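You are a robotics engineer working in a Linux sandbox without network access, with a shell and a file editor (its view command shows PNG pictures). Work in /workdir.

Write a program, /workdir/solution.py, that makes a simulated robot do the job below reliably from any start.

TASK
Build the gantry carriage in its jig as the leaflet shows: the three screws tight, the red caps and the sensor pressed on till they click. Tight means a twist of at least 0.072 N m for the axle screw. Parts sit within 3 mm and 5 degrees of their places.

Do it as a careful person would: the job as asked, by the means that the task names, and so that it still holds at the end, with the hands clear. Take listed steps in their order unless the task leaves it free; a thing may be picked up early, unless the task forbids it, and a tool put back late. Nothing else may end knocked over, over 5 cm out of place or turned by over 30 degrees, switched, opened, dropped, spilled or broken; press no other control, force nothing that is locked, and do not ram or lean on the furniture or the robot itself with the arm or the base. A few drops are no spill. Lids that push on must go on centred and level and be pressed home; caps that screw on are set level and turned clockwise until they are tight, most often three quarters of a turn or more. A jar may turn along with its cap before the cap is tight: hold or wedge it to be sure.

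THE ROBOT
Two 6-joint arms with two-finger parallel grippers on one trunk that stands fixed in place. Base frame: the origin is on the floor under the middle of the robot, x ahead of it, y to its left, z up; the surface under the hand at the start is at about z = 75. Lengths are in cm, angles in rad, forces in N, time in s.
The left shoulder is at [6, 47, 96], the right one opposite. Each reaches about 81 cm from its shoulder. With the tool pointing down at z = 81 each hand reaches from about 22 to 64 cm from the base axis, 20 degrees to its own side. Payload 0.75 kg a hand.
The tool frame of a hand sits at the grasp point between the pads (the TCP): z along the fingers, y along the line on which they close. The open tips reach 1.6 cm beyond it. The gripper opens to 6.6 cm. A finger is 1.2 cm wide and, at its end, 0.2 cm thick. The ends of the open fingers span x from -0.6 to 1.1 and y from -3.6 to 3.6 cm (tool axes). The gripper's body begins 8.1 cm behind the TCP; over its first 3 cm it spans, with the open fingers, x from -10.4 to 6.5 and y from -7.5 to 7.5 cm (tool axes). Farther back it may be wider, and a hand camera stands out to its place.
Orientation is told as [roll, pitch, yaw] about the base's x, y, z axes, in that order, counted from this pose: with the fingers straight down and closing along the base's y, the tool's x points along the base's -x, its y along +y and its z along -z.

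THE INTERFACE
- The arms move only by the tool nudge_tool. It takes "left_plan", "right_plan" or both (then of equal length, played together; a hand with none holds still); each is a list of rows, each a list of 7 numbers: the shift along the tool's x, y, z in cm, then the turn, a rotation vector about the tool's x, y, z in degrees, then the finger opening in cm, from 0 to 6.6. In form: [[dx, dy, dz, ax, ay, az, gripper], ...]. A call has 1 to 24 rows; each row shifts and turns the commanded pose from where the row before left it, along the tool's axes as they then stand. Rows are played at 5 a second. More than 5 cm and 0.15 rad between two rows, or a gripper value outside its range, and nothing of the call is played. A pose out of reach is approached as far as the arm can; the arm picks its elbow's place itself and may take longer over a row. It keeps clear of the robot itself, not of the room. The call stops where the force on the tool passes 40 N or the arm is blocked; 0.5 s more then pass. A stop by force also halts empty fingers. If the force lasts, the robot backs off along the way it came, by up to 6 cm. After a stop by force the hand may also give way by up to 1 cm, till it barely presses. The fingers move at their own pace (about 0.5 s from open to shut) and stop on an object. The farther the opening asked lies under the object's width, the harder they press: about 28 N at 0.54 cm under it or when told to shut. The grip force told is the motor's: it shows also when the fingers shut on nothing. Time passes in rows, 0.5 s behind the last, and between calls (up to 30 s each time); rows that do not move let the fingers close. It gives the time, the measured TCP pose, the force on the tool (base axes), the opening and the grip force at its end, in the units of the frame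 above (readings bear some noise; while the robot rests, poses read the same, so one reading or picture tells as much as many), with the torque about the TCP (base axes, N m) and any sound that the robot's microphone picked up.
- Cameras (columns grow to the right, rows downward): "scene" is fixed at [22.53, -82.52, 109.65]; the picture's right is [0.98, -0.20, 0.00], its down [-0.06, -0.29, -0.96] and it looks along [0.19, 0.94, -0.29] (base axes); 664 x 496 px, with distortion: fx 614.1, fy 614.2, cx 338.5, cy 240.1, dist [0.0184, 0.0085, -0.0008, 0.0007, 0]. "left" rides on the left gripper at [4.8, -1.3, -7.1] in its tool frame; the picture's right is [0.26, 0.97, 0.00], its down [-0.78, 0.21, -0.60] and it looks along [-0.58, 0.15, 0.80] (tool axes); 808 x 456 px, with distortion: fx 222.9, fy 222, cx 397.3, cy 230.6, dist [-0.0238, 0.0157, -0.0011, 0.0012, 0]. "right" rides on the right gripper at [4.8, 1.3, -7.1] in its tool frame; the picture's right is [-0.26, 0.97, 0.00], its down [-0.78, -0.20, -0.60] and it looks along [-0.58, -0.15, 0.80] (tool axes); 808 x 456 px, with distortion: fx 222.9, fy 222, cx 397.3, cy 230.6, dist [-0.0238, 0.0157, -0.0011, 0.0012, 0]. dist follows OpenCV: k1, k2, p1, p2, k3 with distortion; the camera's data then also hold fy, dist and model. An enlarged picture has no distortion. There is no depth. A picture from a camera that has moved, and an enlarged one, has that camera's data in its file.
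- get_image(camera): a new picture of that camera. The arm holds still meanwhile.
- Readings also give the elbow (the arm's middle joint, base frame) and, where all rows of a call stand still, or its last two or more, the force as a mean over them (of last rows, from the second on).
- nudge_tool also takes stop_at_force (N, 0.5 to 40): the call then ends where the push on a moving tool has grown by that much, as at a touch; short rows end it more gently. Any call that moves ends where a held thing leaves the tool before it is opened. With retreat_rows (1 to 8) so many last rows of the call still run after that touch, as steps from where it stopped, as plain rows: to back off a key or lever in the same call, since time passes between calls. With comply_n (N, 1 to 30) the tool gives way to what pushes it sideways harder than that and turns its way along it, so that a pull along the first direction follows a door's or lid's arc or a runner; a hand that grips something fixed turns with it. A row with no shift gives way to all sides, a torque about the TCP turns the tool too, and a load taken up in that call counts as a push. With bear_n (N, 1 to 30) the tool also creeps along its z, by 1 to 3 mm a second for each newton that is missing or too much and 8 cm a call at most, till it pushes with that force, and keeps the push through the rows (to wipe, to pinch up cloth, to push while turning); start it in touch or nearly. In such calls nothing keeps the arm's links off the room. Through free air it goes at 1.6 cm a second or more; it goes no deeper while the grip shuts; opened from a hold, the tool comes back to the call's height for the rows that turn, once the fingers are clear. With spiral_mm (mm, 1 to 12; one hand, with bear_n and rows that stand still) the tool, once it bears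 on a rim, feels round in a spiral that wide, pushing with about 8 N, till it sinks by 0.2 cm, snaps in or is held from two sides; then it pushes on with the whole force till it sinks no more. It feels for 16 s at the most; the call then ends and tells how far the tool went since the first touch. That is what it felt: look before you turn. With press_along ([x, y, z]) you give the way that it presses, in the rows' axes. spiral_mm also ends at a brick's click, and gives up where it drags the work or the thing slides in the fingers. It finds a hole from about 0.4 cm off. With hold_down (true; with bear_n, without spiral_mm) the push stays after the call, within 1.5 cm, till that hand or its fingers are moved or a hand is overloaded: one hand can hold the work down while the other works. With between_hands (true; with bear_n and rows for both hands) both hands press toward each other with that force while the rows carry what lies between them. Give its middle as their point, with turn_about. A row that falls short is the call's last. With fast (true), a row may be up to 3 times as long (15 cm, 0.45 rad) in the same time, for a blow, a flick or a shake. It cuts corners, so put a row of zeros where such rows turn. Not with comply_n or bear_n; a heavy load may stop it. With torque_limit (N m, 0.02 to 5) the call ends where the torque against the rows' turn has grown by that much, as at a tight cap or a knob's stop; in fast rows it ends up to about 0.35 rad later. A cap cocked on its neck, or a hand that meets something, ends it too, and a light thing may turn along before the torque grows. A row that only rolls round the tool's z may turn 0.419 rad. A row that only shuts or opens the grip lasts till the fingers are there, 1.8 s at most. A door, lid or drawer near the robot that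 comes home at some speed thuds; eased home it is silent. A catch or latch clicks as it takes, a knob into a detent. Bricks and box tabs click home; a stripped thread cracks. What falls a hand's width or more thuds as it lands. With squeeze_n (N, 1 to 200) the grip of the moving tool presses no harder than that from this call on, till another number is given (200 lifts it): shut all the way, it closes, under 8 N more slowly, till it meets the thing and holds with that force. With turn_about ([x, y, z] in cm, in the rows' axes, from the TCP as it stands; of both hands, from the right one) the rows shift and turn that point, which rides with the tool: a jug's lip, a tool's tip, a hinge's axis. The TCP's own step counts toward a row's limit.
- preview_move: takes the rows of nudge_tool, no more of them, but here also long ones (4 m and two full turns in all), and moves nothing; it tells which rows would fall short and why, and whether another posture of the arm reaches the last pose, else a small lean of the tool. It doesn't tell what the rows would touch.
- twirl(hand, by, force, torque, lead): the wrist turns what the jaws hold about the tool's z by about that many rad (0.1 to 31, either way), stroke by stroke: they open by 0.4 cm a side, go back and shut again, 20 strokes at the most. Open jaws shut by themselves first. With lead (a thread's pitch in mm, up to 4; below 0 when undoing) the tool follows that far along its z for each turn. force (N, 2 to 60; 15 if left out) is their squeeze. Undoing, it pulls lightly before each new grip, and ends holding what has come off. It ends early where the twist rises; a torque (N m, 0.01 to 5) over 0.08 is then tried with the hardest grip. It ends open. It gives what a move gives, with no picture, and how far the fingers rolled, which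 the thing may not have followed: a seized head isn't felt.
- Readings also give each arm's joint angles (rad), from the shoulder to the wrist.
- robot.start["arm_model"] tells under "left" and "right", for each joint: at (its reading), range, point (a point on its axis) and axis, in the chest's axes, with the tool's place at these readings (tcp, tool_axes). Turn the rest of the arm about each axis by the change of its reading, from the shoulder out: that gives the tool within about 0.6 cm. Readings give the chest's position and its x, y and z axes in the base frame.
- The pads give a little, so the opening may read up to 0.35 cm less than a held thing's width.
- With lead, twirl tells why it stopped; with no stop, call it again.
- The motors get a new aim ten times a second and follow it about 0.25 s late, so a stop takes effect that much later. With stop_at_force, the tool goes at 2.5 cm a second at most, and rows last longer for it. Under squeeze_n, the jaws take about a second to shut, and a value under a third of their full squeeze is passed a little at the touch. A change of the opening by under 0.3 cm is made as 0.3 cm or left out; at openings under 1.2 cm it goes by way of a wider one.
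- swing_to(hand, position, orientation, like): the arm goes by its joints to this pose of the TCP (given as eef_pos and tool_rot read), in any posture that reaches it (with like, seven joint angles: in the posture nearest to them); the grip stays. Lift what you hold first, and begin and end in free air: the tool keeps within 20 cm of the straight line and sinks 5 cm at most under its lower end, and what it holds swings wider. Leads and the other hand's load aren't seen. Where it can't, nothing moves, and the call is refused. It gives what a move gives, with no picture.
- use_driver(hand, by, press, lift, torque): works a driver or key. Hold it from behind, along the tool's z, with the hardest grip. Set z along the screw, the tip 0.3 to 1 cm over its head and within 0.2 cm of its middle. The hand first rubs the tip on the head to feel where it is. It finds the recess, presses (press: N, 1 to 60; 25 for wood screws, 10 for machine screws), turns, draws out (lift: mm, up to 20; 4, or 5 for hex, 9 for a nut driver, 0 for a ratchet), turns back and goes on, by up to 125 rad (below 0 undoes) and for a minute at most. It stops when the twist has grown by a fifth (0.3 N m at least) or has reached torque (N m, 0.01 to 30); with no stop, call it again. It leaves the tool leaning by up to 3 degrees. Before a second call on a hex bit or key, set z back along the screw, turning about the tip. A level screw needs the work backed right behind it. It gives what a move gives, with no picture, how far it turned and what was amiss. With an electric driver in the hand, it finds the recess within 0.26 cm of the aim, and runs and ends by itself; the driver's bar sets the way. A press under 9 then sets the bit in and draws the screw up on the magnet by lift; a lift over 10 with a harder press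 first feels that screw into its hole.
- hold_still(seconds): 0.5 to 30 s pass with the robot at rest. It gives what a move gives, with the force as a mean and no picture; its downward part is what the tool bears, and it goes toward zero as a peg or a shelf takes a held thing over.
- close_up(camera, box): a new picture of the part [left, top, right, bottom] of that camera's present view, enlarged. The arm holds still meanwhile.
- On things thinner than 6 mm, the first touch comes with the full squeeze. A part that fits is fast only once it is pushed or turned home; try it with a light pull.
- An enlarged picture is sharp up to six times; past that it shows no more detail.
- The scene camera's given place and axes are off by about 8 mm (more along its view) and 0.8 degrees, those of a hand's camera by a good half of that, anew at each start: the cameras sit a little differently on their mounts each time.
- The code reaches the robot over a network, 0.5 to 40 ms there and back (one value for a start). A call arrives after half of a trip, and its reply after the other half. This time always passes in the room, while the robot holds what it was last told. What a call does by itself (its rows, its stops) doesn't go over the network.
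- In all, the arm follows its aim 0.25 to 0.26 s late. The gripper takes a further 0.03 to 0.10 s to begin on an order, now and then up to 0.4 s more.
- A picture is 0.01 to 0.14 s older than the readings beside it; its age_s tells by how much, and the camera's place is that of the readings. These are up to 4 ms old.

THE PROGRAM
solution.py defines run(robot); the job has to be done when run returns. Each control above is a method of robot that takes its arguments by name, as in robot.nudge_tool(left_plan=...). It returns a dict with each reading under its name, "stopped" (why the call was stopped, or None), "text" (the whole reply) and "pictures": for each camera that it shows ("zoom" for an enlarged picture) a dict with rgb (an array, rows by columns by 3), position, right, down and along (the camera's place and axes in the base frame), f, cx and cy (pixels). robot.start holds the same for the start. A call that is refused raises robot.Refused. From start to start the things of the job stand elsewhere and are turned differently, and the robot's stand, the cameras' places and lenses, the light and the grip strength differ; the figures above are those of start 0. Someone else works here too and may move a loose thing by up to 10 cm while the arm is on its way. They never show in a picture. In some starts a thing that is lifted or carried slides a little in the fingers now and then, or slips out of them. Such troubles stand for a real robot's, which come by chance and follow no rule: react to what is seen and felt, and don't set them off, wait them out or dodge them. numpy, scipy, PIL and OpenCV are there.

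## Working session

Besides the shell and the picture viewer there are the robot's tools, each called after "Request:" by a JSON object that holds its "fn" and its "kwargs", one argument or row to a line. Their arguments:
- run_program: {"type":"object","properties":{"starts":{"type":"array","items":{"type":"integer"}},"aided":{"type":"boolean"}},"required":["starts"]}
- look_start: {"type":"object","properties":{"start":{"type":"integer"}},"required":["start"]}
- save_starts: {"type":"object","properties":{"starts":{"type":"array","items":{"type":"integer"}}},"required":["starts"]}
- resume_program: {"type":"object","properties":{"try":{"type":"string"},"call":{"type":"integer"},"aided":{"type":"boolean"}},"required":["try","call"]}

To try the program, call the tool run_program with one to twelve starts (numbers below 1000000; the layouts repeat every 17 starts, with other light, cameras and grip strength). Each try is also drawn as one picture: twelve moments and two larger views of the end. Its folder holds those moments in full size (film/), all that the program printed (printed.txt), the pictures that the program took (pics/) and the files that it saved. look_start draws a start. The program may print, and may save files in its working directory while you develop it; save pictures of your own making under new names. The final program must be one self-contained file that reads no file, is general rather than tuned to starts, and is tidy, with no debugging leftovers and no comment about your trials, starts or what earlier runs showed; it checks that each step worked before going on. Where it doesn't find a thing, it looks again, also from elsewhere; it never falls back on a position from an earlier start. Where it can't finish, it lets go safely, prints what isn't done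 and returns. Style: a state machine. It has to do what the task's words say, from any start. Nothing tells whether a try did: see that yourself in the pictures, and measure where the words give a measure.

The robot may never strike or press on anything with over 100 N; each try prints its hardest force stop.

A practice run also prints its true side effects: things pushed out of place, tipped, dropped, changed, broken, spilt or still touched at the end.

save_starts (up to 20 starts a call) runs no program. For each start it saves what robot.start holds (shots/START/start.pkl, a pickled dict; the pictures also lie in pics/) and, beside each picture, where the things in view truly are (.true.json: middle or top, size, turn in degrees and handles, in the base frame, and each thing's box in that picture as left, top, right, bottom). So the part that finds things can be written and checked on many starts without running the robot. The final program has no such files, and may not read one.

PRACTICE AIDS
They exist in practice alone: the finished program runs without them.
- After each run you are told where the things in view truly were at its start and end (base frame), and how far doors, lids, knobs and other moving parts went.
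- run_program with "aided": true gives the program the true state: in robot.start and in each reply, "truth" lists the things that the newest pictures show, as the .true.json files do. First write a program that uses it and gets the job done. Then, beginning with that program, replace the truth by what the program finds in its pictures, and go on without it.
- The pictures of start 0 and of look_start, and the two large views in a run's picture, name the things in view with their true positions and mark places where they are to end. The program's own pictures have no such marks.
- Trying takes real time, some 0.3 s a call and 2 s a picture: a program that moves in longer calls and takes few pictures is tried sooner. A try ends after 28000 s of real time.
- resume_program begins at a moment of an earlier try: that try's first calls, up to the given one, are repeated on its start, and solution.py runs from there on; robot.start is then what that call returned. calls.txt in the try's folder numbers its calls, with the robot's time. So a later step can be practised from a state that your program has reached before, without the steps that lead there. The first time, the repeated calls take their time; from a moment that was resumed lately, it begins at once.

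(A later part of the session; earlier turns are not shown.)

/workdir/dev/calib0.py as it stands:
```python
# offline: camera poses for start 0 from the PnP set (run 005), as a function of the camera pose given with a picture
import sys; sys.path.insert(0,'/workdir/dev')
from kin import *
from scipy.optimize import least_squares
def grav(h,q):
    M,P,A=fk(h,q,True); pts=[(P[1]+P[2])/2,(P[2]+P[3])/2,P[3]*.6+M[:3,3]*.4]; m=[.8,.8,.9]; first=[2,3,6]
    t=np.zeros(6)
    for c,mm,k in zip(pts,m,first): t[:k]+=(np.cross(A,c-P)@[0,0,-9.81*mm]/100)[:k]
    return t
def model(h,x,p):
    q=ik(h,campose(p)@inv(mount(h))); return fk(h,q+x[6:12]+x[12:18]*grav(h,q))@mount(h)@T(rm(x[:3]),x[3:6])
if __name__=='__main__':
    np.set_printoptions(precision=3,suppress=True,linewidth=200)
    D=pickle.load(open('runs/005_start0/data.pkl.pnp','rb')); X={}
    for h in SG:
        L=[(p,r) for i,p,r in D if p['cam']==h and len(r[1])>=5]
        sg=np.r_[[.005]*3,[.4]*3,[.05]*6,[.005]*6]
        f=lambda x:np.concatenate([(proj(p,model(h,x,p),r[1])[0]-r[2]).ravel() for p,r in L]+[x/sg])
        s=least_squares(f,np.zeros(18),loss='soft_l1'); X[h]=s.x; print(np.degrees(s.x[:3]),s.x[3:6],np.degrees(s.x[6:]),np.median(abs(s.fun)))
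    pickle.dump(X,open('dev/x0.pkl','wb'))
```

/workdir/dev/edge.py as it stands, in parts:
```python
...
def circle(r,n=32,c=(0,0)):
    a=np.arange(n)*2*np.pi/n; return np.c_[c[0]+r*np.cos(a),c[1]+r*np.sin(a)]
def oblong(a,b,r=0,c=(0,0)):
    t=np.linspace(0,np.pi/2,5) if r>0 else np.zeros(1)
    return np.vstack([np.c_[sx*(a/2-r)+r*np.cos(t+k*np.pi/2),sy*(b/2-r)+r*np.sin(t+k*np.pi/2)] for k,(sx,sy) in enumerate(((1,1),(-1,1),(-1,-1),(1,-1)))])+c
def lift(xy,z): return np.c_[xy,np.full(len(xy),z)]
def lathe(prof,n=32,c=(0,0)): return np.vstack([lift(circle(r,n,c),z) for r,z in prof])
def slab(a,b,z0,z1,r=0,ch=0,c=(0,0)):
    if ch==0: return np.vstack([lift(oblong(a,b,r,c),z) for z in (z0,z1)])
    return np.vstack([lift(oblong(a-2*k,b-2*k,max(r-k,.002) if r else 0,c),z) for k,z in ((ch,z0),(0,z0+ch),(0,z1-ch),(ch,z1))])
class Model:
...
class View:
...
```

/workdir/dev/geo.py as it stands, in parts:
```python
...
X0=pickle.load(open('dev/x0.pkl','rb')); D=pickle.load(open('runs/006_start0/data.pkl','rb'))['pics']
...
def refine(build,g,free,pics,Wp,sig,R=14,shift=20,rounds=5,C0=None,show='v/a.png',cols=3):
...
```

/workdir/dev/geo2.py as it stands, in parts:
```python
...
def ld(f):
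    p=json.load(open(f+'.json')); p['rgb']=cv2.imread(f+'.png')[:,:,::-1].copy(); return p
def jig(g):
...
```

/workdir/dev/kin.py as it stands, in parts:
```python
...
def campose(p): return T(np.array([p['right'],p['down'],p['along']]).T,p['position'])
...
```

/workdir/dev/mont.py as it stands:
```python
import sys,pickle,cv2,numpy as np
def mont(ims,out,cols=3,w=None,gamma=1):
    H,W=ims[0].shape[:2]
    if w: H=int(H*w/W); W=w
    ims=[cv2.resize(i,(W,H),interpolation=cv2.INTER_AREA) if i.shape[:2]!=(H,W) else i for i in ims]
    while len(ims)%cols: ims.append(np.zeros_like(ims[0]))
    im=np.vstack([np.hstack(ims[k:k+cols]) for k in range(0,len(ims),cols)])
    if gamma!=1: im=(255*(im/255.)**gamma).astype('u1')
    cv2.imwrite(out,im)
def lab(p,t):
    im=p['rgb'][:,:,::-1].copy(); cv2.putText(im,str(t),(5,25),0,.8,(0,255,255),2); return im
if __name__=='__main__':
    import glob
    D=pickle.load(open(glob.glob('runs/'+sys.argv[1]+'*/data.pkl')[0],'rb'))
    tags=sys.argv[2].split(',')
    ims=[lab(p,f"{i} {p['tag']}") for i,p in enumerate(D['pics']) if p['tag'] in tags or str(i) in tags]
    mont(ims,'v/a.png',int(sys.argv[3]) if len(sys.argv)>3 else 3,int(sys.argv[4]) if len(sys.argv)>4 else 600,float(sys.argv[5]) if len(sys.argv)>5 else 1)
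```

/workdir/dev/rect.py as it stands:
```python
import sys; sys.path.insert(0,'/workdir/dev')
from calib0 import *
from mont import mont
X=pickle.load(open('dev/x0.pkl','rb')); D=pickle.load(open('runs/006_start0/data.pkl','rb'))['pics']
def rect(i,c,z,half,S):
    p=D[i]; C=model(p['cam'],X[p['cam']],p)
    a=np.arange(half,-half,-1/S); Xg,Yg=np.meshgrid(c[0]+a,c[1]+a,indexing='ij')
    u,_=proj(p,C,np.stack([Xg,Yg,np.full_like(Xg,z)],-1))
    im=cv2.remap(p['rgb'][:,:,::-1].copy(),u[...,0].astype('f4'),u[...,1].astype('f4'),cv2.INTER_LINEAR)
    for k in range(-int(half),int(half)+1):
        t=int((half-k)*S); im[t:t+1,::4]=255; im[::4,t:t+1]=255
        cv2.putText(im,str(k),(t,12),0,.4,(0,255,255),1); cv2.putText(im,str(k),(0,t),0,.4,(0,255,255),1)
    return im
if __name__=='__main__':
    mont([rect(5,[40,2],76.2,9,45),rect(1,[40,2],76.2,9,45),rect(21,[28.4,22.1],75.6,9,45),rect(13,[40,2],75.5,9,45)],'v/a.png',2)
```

View /workdir/v/a.png

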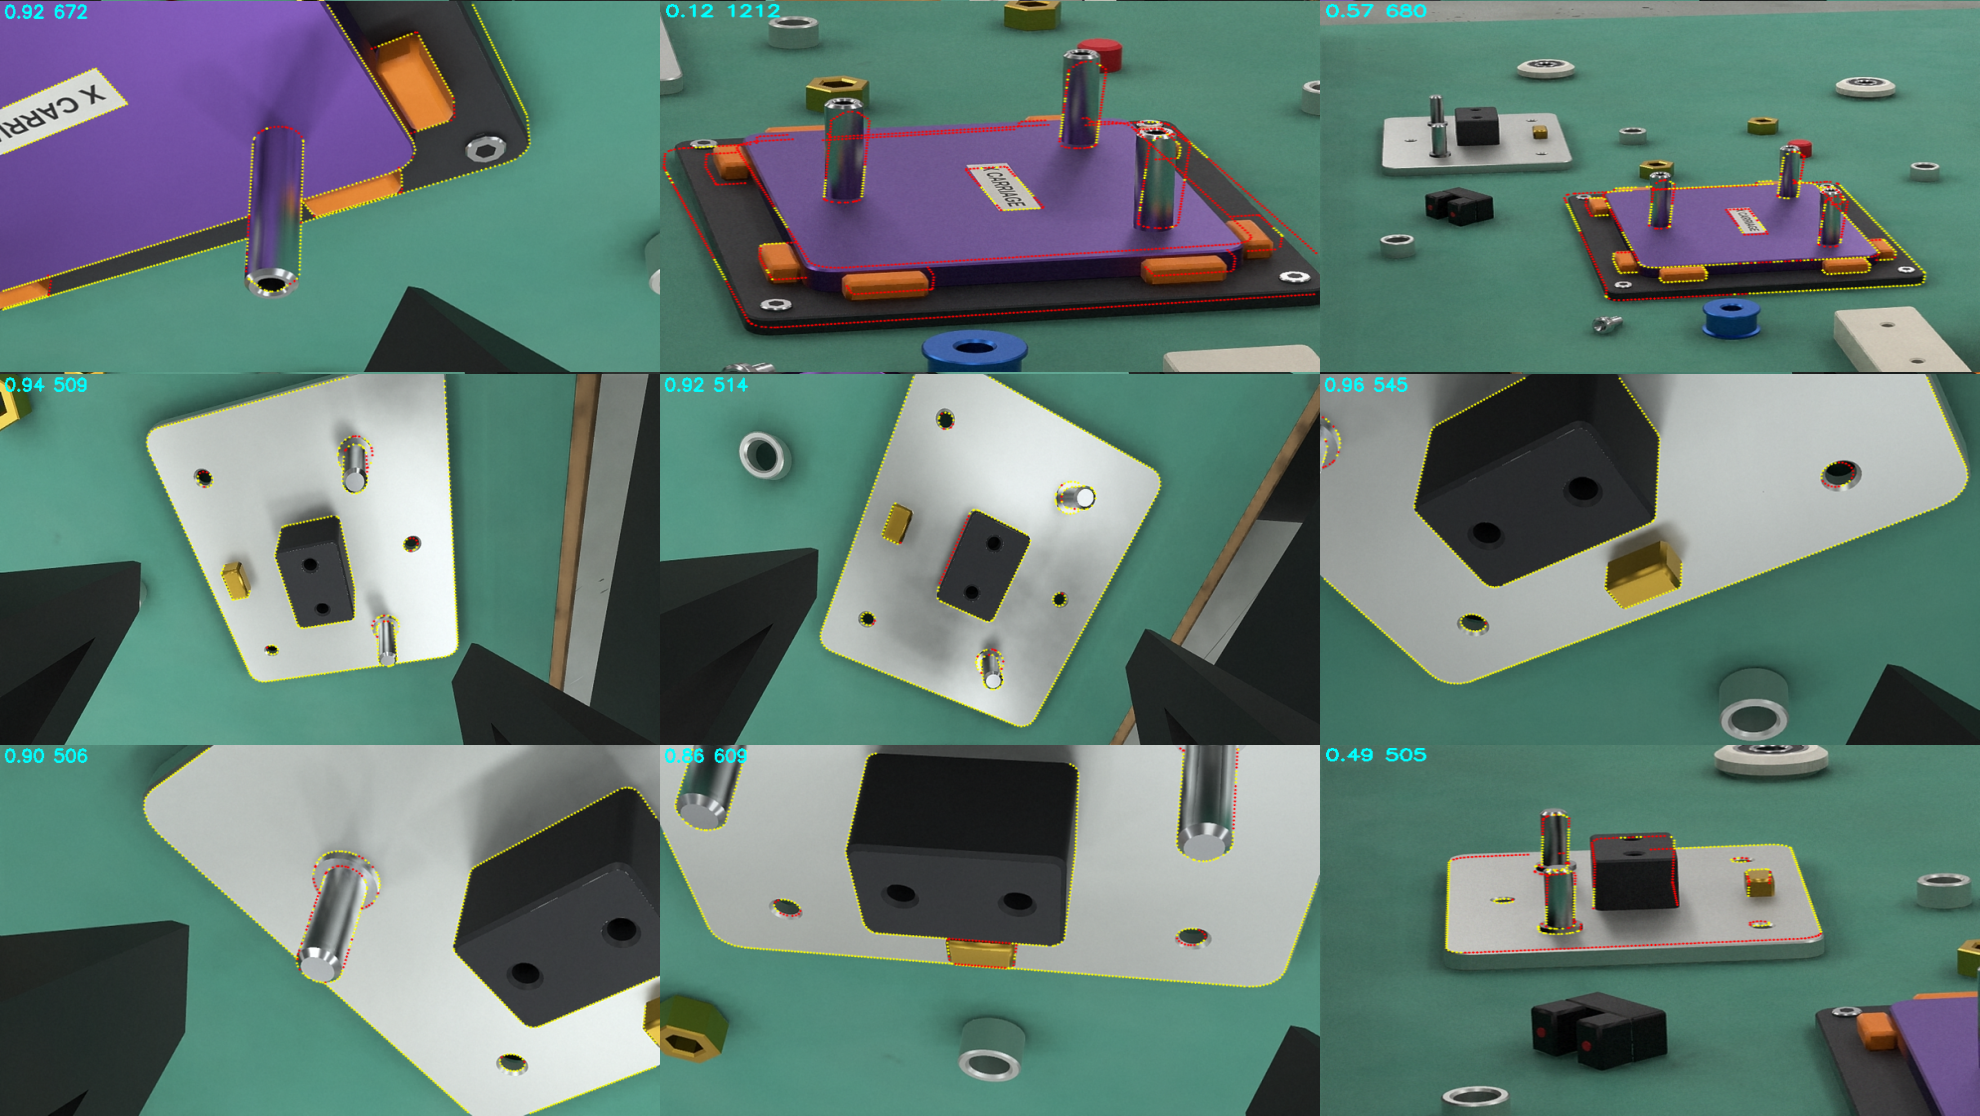

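```bash
cd /workdir; cat > dev/geo3.py <<'EOF'
from geo2 import *
sig=np.r_[[.02]*3,[.5]*3]
g=dict(bz=.5,pz=1.3,pr=.75,pd=.0,pe=.0,cw=.8,cl=2,cz=1.2,cc=.1,cb=0.,c1x=5.95,c1y=4.7,c2x=3.7,c2y=6.95,lx=1.1,ly=4.4,lc=.6,tx=3.6,ty=4.2,tx2=3.6,tr=.5,tz=4.6,tc=.12)
W=T(None,[39.55,.85,75]); P=[D[i] for i in(1,5,9,13,17,2,18)]; C0=[inv(model(p['cam'],X0[p['cam']],p))@W for p in P]
p=ld('runs/002_start0/pics/004_zoom'); X=inv(campose(p))@W; m=Model(*jig(g)); best=None
for dz in(-3,-1.5,0,1.5,3):
    r=fit(View(p),m,T(None,[0,0,dz])@X,np.r_[[.015]*3,[1,2,1]],R=10,shift=80); r=fit(View(p),m,r['X'],np.r_[[.015]*3,[1,2,1]],R=8); print(dz,r['score'])
    if best is None or r['score']>best['score']: best=r
Cs=best['X']@inv(W); print(inv(Cs)[:3,3],p['position'])
P+=[p,ld('runs/003_start0/pics/009_zoom')]; C0+=[Cs@W]*2
refine(jig,g,[k for k in g if k not in('pd','tc')],P,W,sig,shift=8,R=7,C0=C0,rounds=6)
g=dict(pz=.6,pr=.65,pc=.04,pe=.02,bx=2.4,by=3.6,bz=2.6,br=.25,bc=.2,bch=.1,sx=.7,sy=1.33,sz=1.3,sb=.15,sch=.1,sc=3.8,tx=3.6,ty=4.2,tx2=3.6,th=.34,ix=-2,iy=3.8,ir=.4,iz=3.05,ic=.12,fr=.6,fz=.75)
W=T(rz(np.radians(-1.4)),[28.45,22.1,75]); P=[D[i] for i in(21,26,31,36,41,27,28,47)]; C0=[inv(model(p['cam'],X0[p['cam']],p))@W for p in P]
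p=ld('runs/003_start0/pics/008_zoom'); P.append(p); C0.append(Cs@W)
refine(plate,g,[k for k in g if k not in('pc','pz','tx','ty','tx2','th')],P,W,sig,show='v/b.png',C0=C0,R=7,rounds=6)
EOF
cat > dev/geo4.py <<'EOF'
from geo2 import *
sig=np.r_[[.005]*3,[.3]*3]
def rnd(g): return [(lathe([(.8-g['c'],0),(.8,g['c']),(.8,1-g['c']),(.8-g['c'],1)]),'mat')],[(lift(circle(g['ro']),1),'light'),(lift(circle(g['ri']),1),'any')]
def hexa(g): return [(lathe([(g['r']-g['c'],0),(g['r'],g['c']),(g['r'],1-g['c']),(g['r']-g['c'],1)],6),'gold')],[(lift(circle(g['ri'],6),1),'any')]
def wheel(g): return [(lathe([(g['rt'],0),(g['r'],g['a']),(g['r'],1.1-g['a']),(g['rt'],1.1)]),'mat')],[(lift(circle(g['r1']),1.1),'dark'),(lift(circle(g['r2']),1.1),'light')]
def cap(g): return [(lathe([(g['r']-g['c0'],0),(g['r'],g['c0']),(g['r'],g['h']-g['c']),(g['r']-g['c'],g['h'])]),'red')],[(lift(circle(g['r']-g['c']),g['h']),'light')]
def idler(g): return [(lathe([(g['r']-.03,0),(g['r'],.03),(g['r'],g['a']),(g['rw'],g['b'])]),'blue'),(lathe([(g['r']-.03,1.4),(g['r'],1.37),(g['r'],1.4-g['a']),(g['rw'],1.4-g['b'])]),'blue'),(lathe([(g['rw'],g['b']),(g['rw'],1.4-g['b'])]),None)],[(lift(circle(g['ri']),1.4),'any')]
def sensor(g):
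    S=[(slab(g['t'],g['w'],0,g['h0'],0,g['c']),'dark')]+[(slab(g['t'],g['pw'],g['h0'],g['h'],0,g['c'],(0,s*(g['w']-g['pw'])/2)),'dark') for s in(-1,1)]
    return S,[(lift(oblong(g['sx'],g['sy']),0)[::-1],'any')]+[(lift(circle(g['lr'],16,(0,s*g['ly'])),g['h']+g['lz']),'red') for s in(-1,1)]
out=[]
def go(b,g,fix,I,W,sig=sig,**k):
    refine(b,g,[k for k in g if k not in fix],[D[i] for i in I],W,sig,**k); out.append(cv2.imread('v/a.png'))
go(rnd,dict(c=.04,ro=.76,ri=.6),[],(61,63,65),T(None,[37.6,21.7,75]))
go(hexa,dict(r=.98,c=.04,ri=.68),[],(67,69,71),T(rz(np.radians(127)),[45.6,23.1,75]))
go(wheel,dict(r=1.95,rt=1.6,a=.35,r1=1.12,r2=.72),['r'],(73,75,77),T(None,[34.5,42.1,75]))
go(cap,dict(r=.7,c0=.03,c=.12,h=1.1),['r'],(79,81,83),T(None,[46.5,17,75]))
go(idler,dict(r=1.2,a=.1,b=.2,rw=1.05,ri=.5),['r'],(91,93,95),T(None,[32.5,-26.4,75]))
cv2.imwrite('v/c.png',np.vstack([cv2.resize(o,None,fx=.8,fy=.8) for o in out]))
from rect import rect
cv2.imwrite('v/d.png',rect(50,[25.6,8.5],76.6,4,60))
EOF
(python3 dev/geo3.py; cp v/a.png v/j.png; python3 dev/geo4.py) 2>&1 | grep -v med; python3 -c "
import cv2,numpy as np
a=cv2.imread('v/j.png');b=cv2.imread('v/b.png');d=cv2.imread('v/d.png');cv2.imwrite('v/a.png',np.hstack([a[-372:,660:],b[-372:,1320:],cv2.resize(d,(372,372))]))"
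```

```text
-3 0.8312101910828026
-1.5 0.8343949044585988
0 0.8296178343949044
1.5 0.8312101910828026
3 0.839171974522293
[ 23.25  -79.798 109.234] [22.53, -82.52, 109.65]
{'bz': 0.59, 'pz': 1.339, 'pr': 0.734, 'pe': 0.005, 'cw': 0.846, 'cl': 1.947, 'cz': 1.233, 'cc': 0.027, 'cb': -0.037, 'c1x': 5.919, 'c1y': 4.704, 'c2x': 3.703, 'c2y': 6.911, 'lx': 1.111, 'ly': 4.353, 'lc': 0.615, 'tx': 3.609, 'ty': 4.181, 'tx2': 3.594, 'tr': 0.496, 'tz': 4.593}
{'pr': 0.704, 'pe': 0.051, 'bx': 2.394, 'by': 3.6, 'bz': 2.615, 'br': 0.247, 'bc': 0.193, 'bch': 0.095, 'sx': 0.703, 'sy': 1.313, 'sz': 1.324, 'sb': 0.193, 'sch': 0.086, 'sc': 3.806, 'ix': -2.006, 'iy': 3.803, 'ir': 0.396, 'iz': 3.004, 'ic': 0.09, 'fr': 0.602, 'fz': 0.803}
{'c': 0.056, 'ro': 0.75, 'ri': 0.601}
{'r': 0.968, 'c': 0.049, 'ri': 0.597}
{'rt': 1.611, 'a': 0.291, 'r1': 1.149, 'r2': 0.732}
{'c0': 0.002, 'c': 0.121, 'h': 1.065}
{'a': 0.06, 'b': 0.2, 'rw': 1.05, 'ri': 0.504}
```

View /workdir/v/a.png

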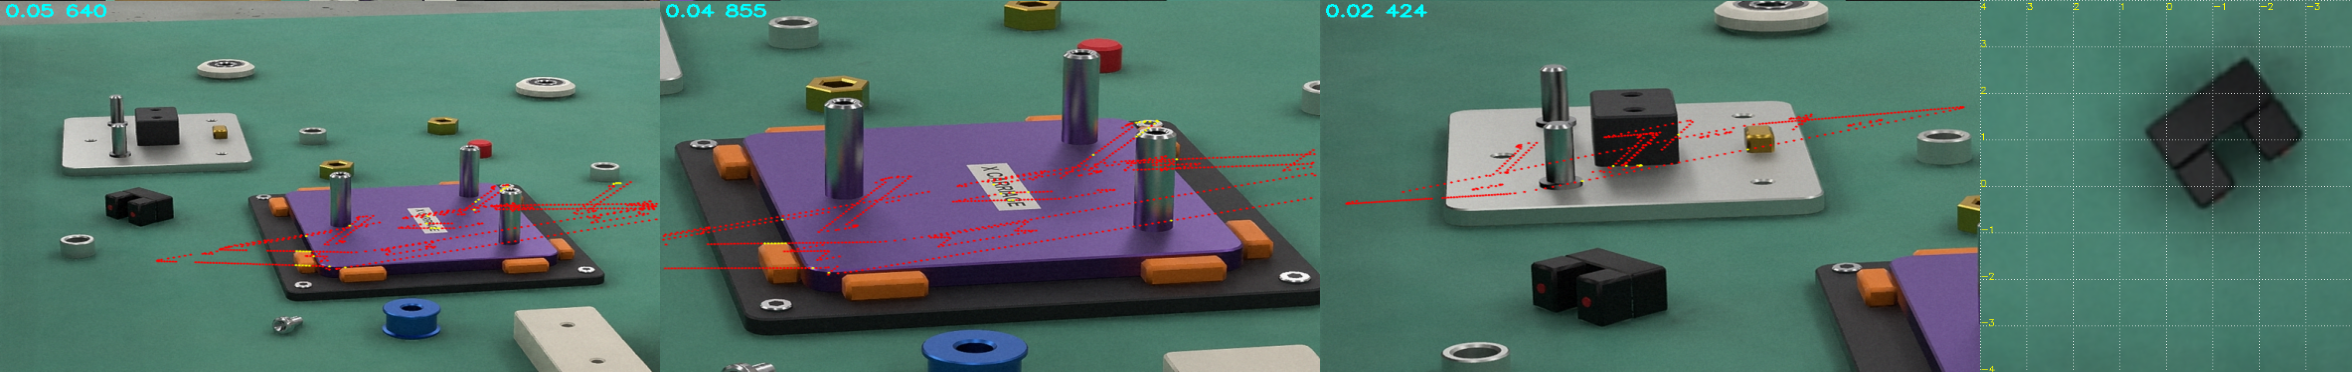

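View /workdir/v/c.png

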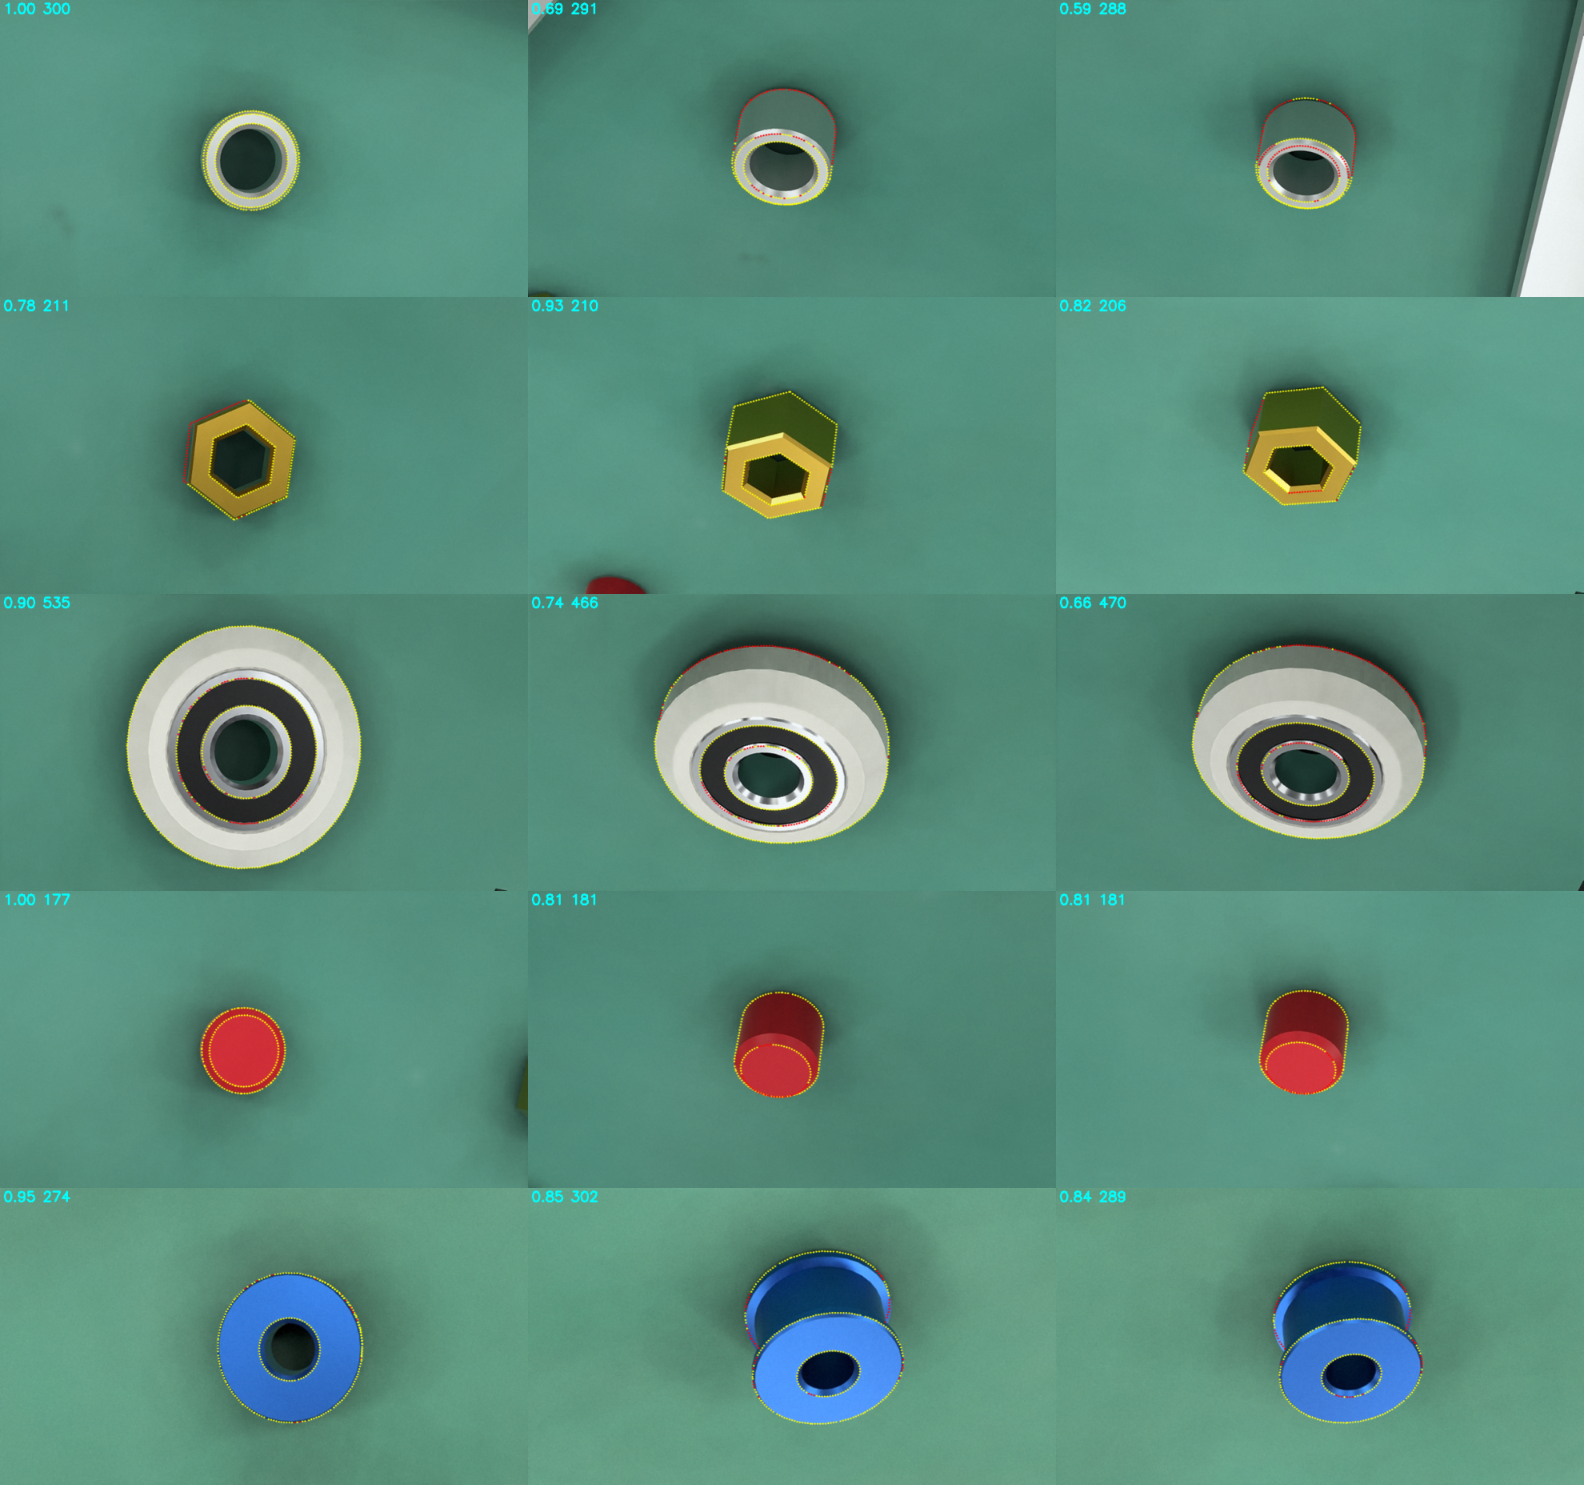

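```bash
cd /workdir; ls; ls dev runs; wc -l dev/*.py; cat dev/kin.py
```

```text
dev
pics
runs
shots
solution.py
start0
v
dev:
__pycache__
an1.py
an2.py
an3.py
calib0.py
edge.py
geo.py
geo2.py
geo3.py
geo4.py
kin.py
mont.py
reb.py
rect.py
topdown.py
x0.pkl

runs:
002_start0
003_start0
004_start0
005_start0
006_start0
   18 dev/an1.py
   71 dev/an2.py
   31 dev/an3.py
   20 dev/calib0.py
  105 dev/edge.py
   51 dev/geo.py
   33 dev/geo2.py
   15 dev/geo3.py
   21 dev/geo4.py
   93 dev/kin.py
   17 dev/mont.py
   18 dev/reb.py
   15 dev/rect.py
   27 dev/topdown.py
  535 total
import numpy as np, cv2, pickle, time
from scipy.spatial.transform import Rotation as Rot
DOWN=np.diag([-1.,1,-1])
def rx(a): c,s=np.cos(a),np.sin(a); return np.array([[1,0,0],[0,c,-s],[0,s,c]])
def ry(a): c,s=np.cos(a),np.sin(a); return np.array([[c,0,s],[0,1,0],[-s,0,c]])
def rz(a): c,s=np.cos(a),np.sin(a); return np.array([[c,-s,0],[s,c,0],[0,0,1]])
def T(R=None,p=(0,0,0)):
    M=np.eye(4)
    if R is not None: M[:3,:3]=R
    M[:3,3]=p; return M
def inv(M): return T(M[:3,:3].T,-M[:3,:3].T@M[:3,3])
def rv(R): return Rot.from_matrix(R).as_rotvec()
def rm(v): return Rot.from_rotvec(v).as_matrix()
def ap(M,P): return np.asarray(P)@M[:3,:3].T+M[:3,3]
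SG={'left':-1,'right':1}
L1=np.hypot(30,6); A1=np.arctan2(6,30); L2=30.; L3=19.97
def sh(h): return np.array([6,-47.*SG[h],96])
def fk(h,q,full=False):
    s=SG[h]; Rb=rz(s*q[0]); R1=Rb@ry(q[1]); e=sh(h)+R1@[6,0,30.]
    R2=Rb@ry(q[1]+q[2]); w=e+R2[:,2]*L2
    R3=R2@rz(s*q[3]); R4=R3@ry(q[4]); R=R4@rz(s*q[5])
    M=T(R,w+R[:,2]*L3)
    if full:
        return M,np.array([sh(h),sh(h),e,w,w,w]),np.array([[0,0,s],Rb[:,1],Rb[:,1],s*R2[:,2],R3[:,1],s*R[:,2]])
    return M
def jac(h,q):
    M,P,A=fk(h,q,True)
    return np.vstack([np.cross(A,M[:3,3]-P).T,A.T])
def ik(h,M):
    s=SG[h]; w=M[:3,3]-L3*M[:3,2]-sh(h)
    az=np.arctan2(w[1],w[0]); r=np.hypot(w[0],w[1]); d=np.linalg.norm(w)
    c=(d*d-L1*L1-L2*L2)/(2*L1*L2)
    if abs(c)>1: return None
    b=np.arccos(c); a=np.arctan2(r,w[2])-np.arctan2(L2*np.sin(b),L1+L2*np.cos(b))
    q2=a-A1; q3=b+A1
    W=(rz(az)@ry(q2+q3)).T@M[:3,:3]
    return np.array([s*az,q2,q3,s*np.arctan2(W[1,2],W[0,2]),np.arccos(np.clip(W[2,2],-1,1)),s*np.arctan2(W[2,1],-W[2,0])])
def pose(r,h): return T(Rot.from_euler('xyz',r[h+'_tool_rot']).as_matrix()@DOWN,r[h+'_eef_pos'])
def joints(r,h): return np.array(r[h+'_joint angles'])[[0,1,3,4,5,6]]
def tool(p,yaw=0,pitch=0,roll=0): return T(rz(np.radians(yaw))@ry(np.radians(pitch))@rx(np.radians(roll))@DOWN,p)
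def campose(p): return T(np.array([p['right'],p['down'],p['along']]).T,p['position'])
def row(A,B,g):
    D=inv(A)@B
    return [*map(float,D[:3,3]),*map(float,np.degrees(rv(D[:3,:3]))),float(g)]
class Rig:
    def __init__(s,robot):
        s.robot=robot; s.r=robot.start; s.log=[]; s.pics=[]
        s.cmd={h:pose(s.r,h) for h in SG}; s.g={h:6.6 for h in SG}
    def play(s,h,poses,g=None,**k):
        if g is not None: s.g[h]=g
        for i in range(0,len(poses),24):
            rows=[];A=s.cmd[h]
            for B in poses[i:i+24]: rows.append(row(A,B,s.g[h])); A=B
            s.r=s.robot.nudge_tool(**{h+'_plan':rows},**k); s.cmd[h]=A
            s.log.append((h,A,{k:v for k,v in s.r.items() if k not in('pictures',)}))
            if s.r['stopped']: print('STOP',s.r['stopped']); break
        return s.r
    def goto(s,h,M,g=None,step=4,**k):
        q0=ik(h,s.cmd[h]); q1=ik(h,M)
        for n in range(1,200):
            P=[fk(h,q0+(q1-q0)*i/n) for i in range(n+1)]
            R=np.array([row(a,b,0) for a,b in zip(P,P[1:])])
            if np.linalg.norm(R[:,:3],axis=1).max()<step and np.linalg.norm(R[:,3:6],axis=1).max()<8: break
        return s.play(h,P[1:],g,**k)
    def pic(s,cam,box=None,tag=''):
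        r=s.robot.get_image(camera=cam) if box is None else s.robot.close_up(camera=cam,box=[int(b) for b in box])
        p=dict(r['pictures'][cam if box is None else 'zoom']); p.update(cam=cam,tag=tag,box=box,truth=r.get('truth'),r={k:v for k,v in s.r.items() if k!='pictures'})
        s.pics.append(p); return p
    def save(s):
        pickle.dump(dict(log=s.log,pics=s.pics),open('data.pkl','wb'))
def proj(p,C,P):
    q=ap(inv(C),P); x=q[...,0]/q[...,2]; y=q[...,1]/q[...,2]
    if 'dist' in p:
        k1,k2,p1,p2,k3=p['dist']; r2=x*x+y*y; g=1+k1*r2+k2*r2*r2
        x,y=x*g+2*p1*x*y+p2*(r2+2*x*x), y*g+p1*(r2+2*y*y)+2*p2*x*y
    return np.stack([p['f']*x+p['cx'], p.get('fy',p['f'])*y+p['cy']],-1), q[...,2]
def mount(h):
    s=SG[h]; R=np.array([[-s*.2557,.9667,0],[-.7755,-s*.2051,-.5971],[-.5772,-s*.1527,.8022]]).T
    return T(Rot.from_matrix(R).as_matrix(),[4.8,s*1.28,-7.15])
OFF0={'left':np.radians([-0.116,-0.174,0.377,0.882,-0.849,-1.6]),'right':np.radians([-1.285,-0.163,0.172,3.292,0.347,0.6])}
def true0(h,M): return fk(h,ik(h,M)+OFF0[h])
def cmd0(h,M):
    q=ik(h,M); return None if q is None else fk(h,q-OFF0[h])
def zoom_at(g,h,P,size,tag,C=None):
    w=g.robot.start['pictures'][h]
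    if C is None: C=campose(w) if h=='scene' else true0(h,pose(g.r,h))@mount(h)
    u,z=proj(w,C,np.array(P,float)); H,W=w['rgb'].shape[:2]
    hh=max(size/2*w['f']/z,H/12); ww=hh*W/H
    b=np.clip([u[0]-ww,u[1]-hh,u[0]+ww,u[1]+hh],0,[W,H,W,H])
    return g.pic(h,np.round(b),tag)
def aim(P,d,yaw,pitch,h):
    R=tool([0,0,0],yaw,pitch)[:3,:3]; v=np.array([-.35,-SG[h]*.1,.93]); v/=np.linalg.norm(v)
    return T(R,np.array(P)-R@(mount(h)[:3,3]+d*v))
```

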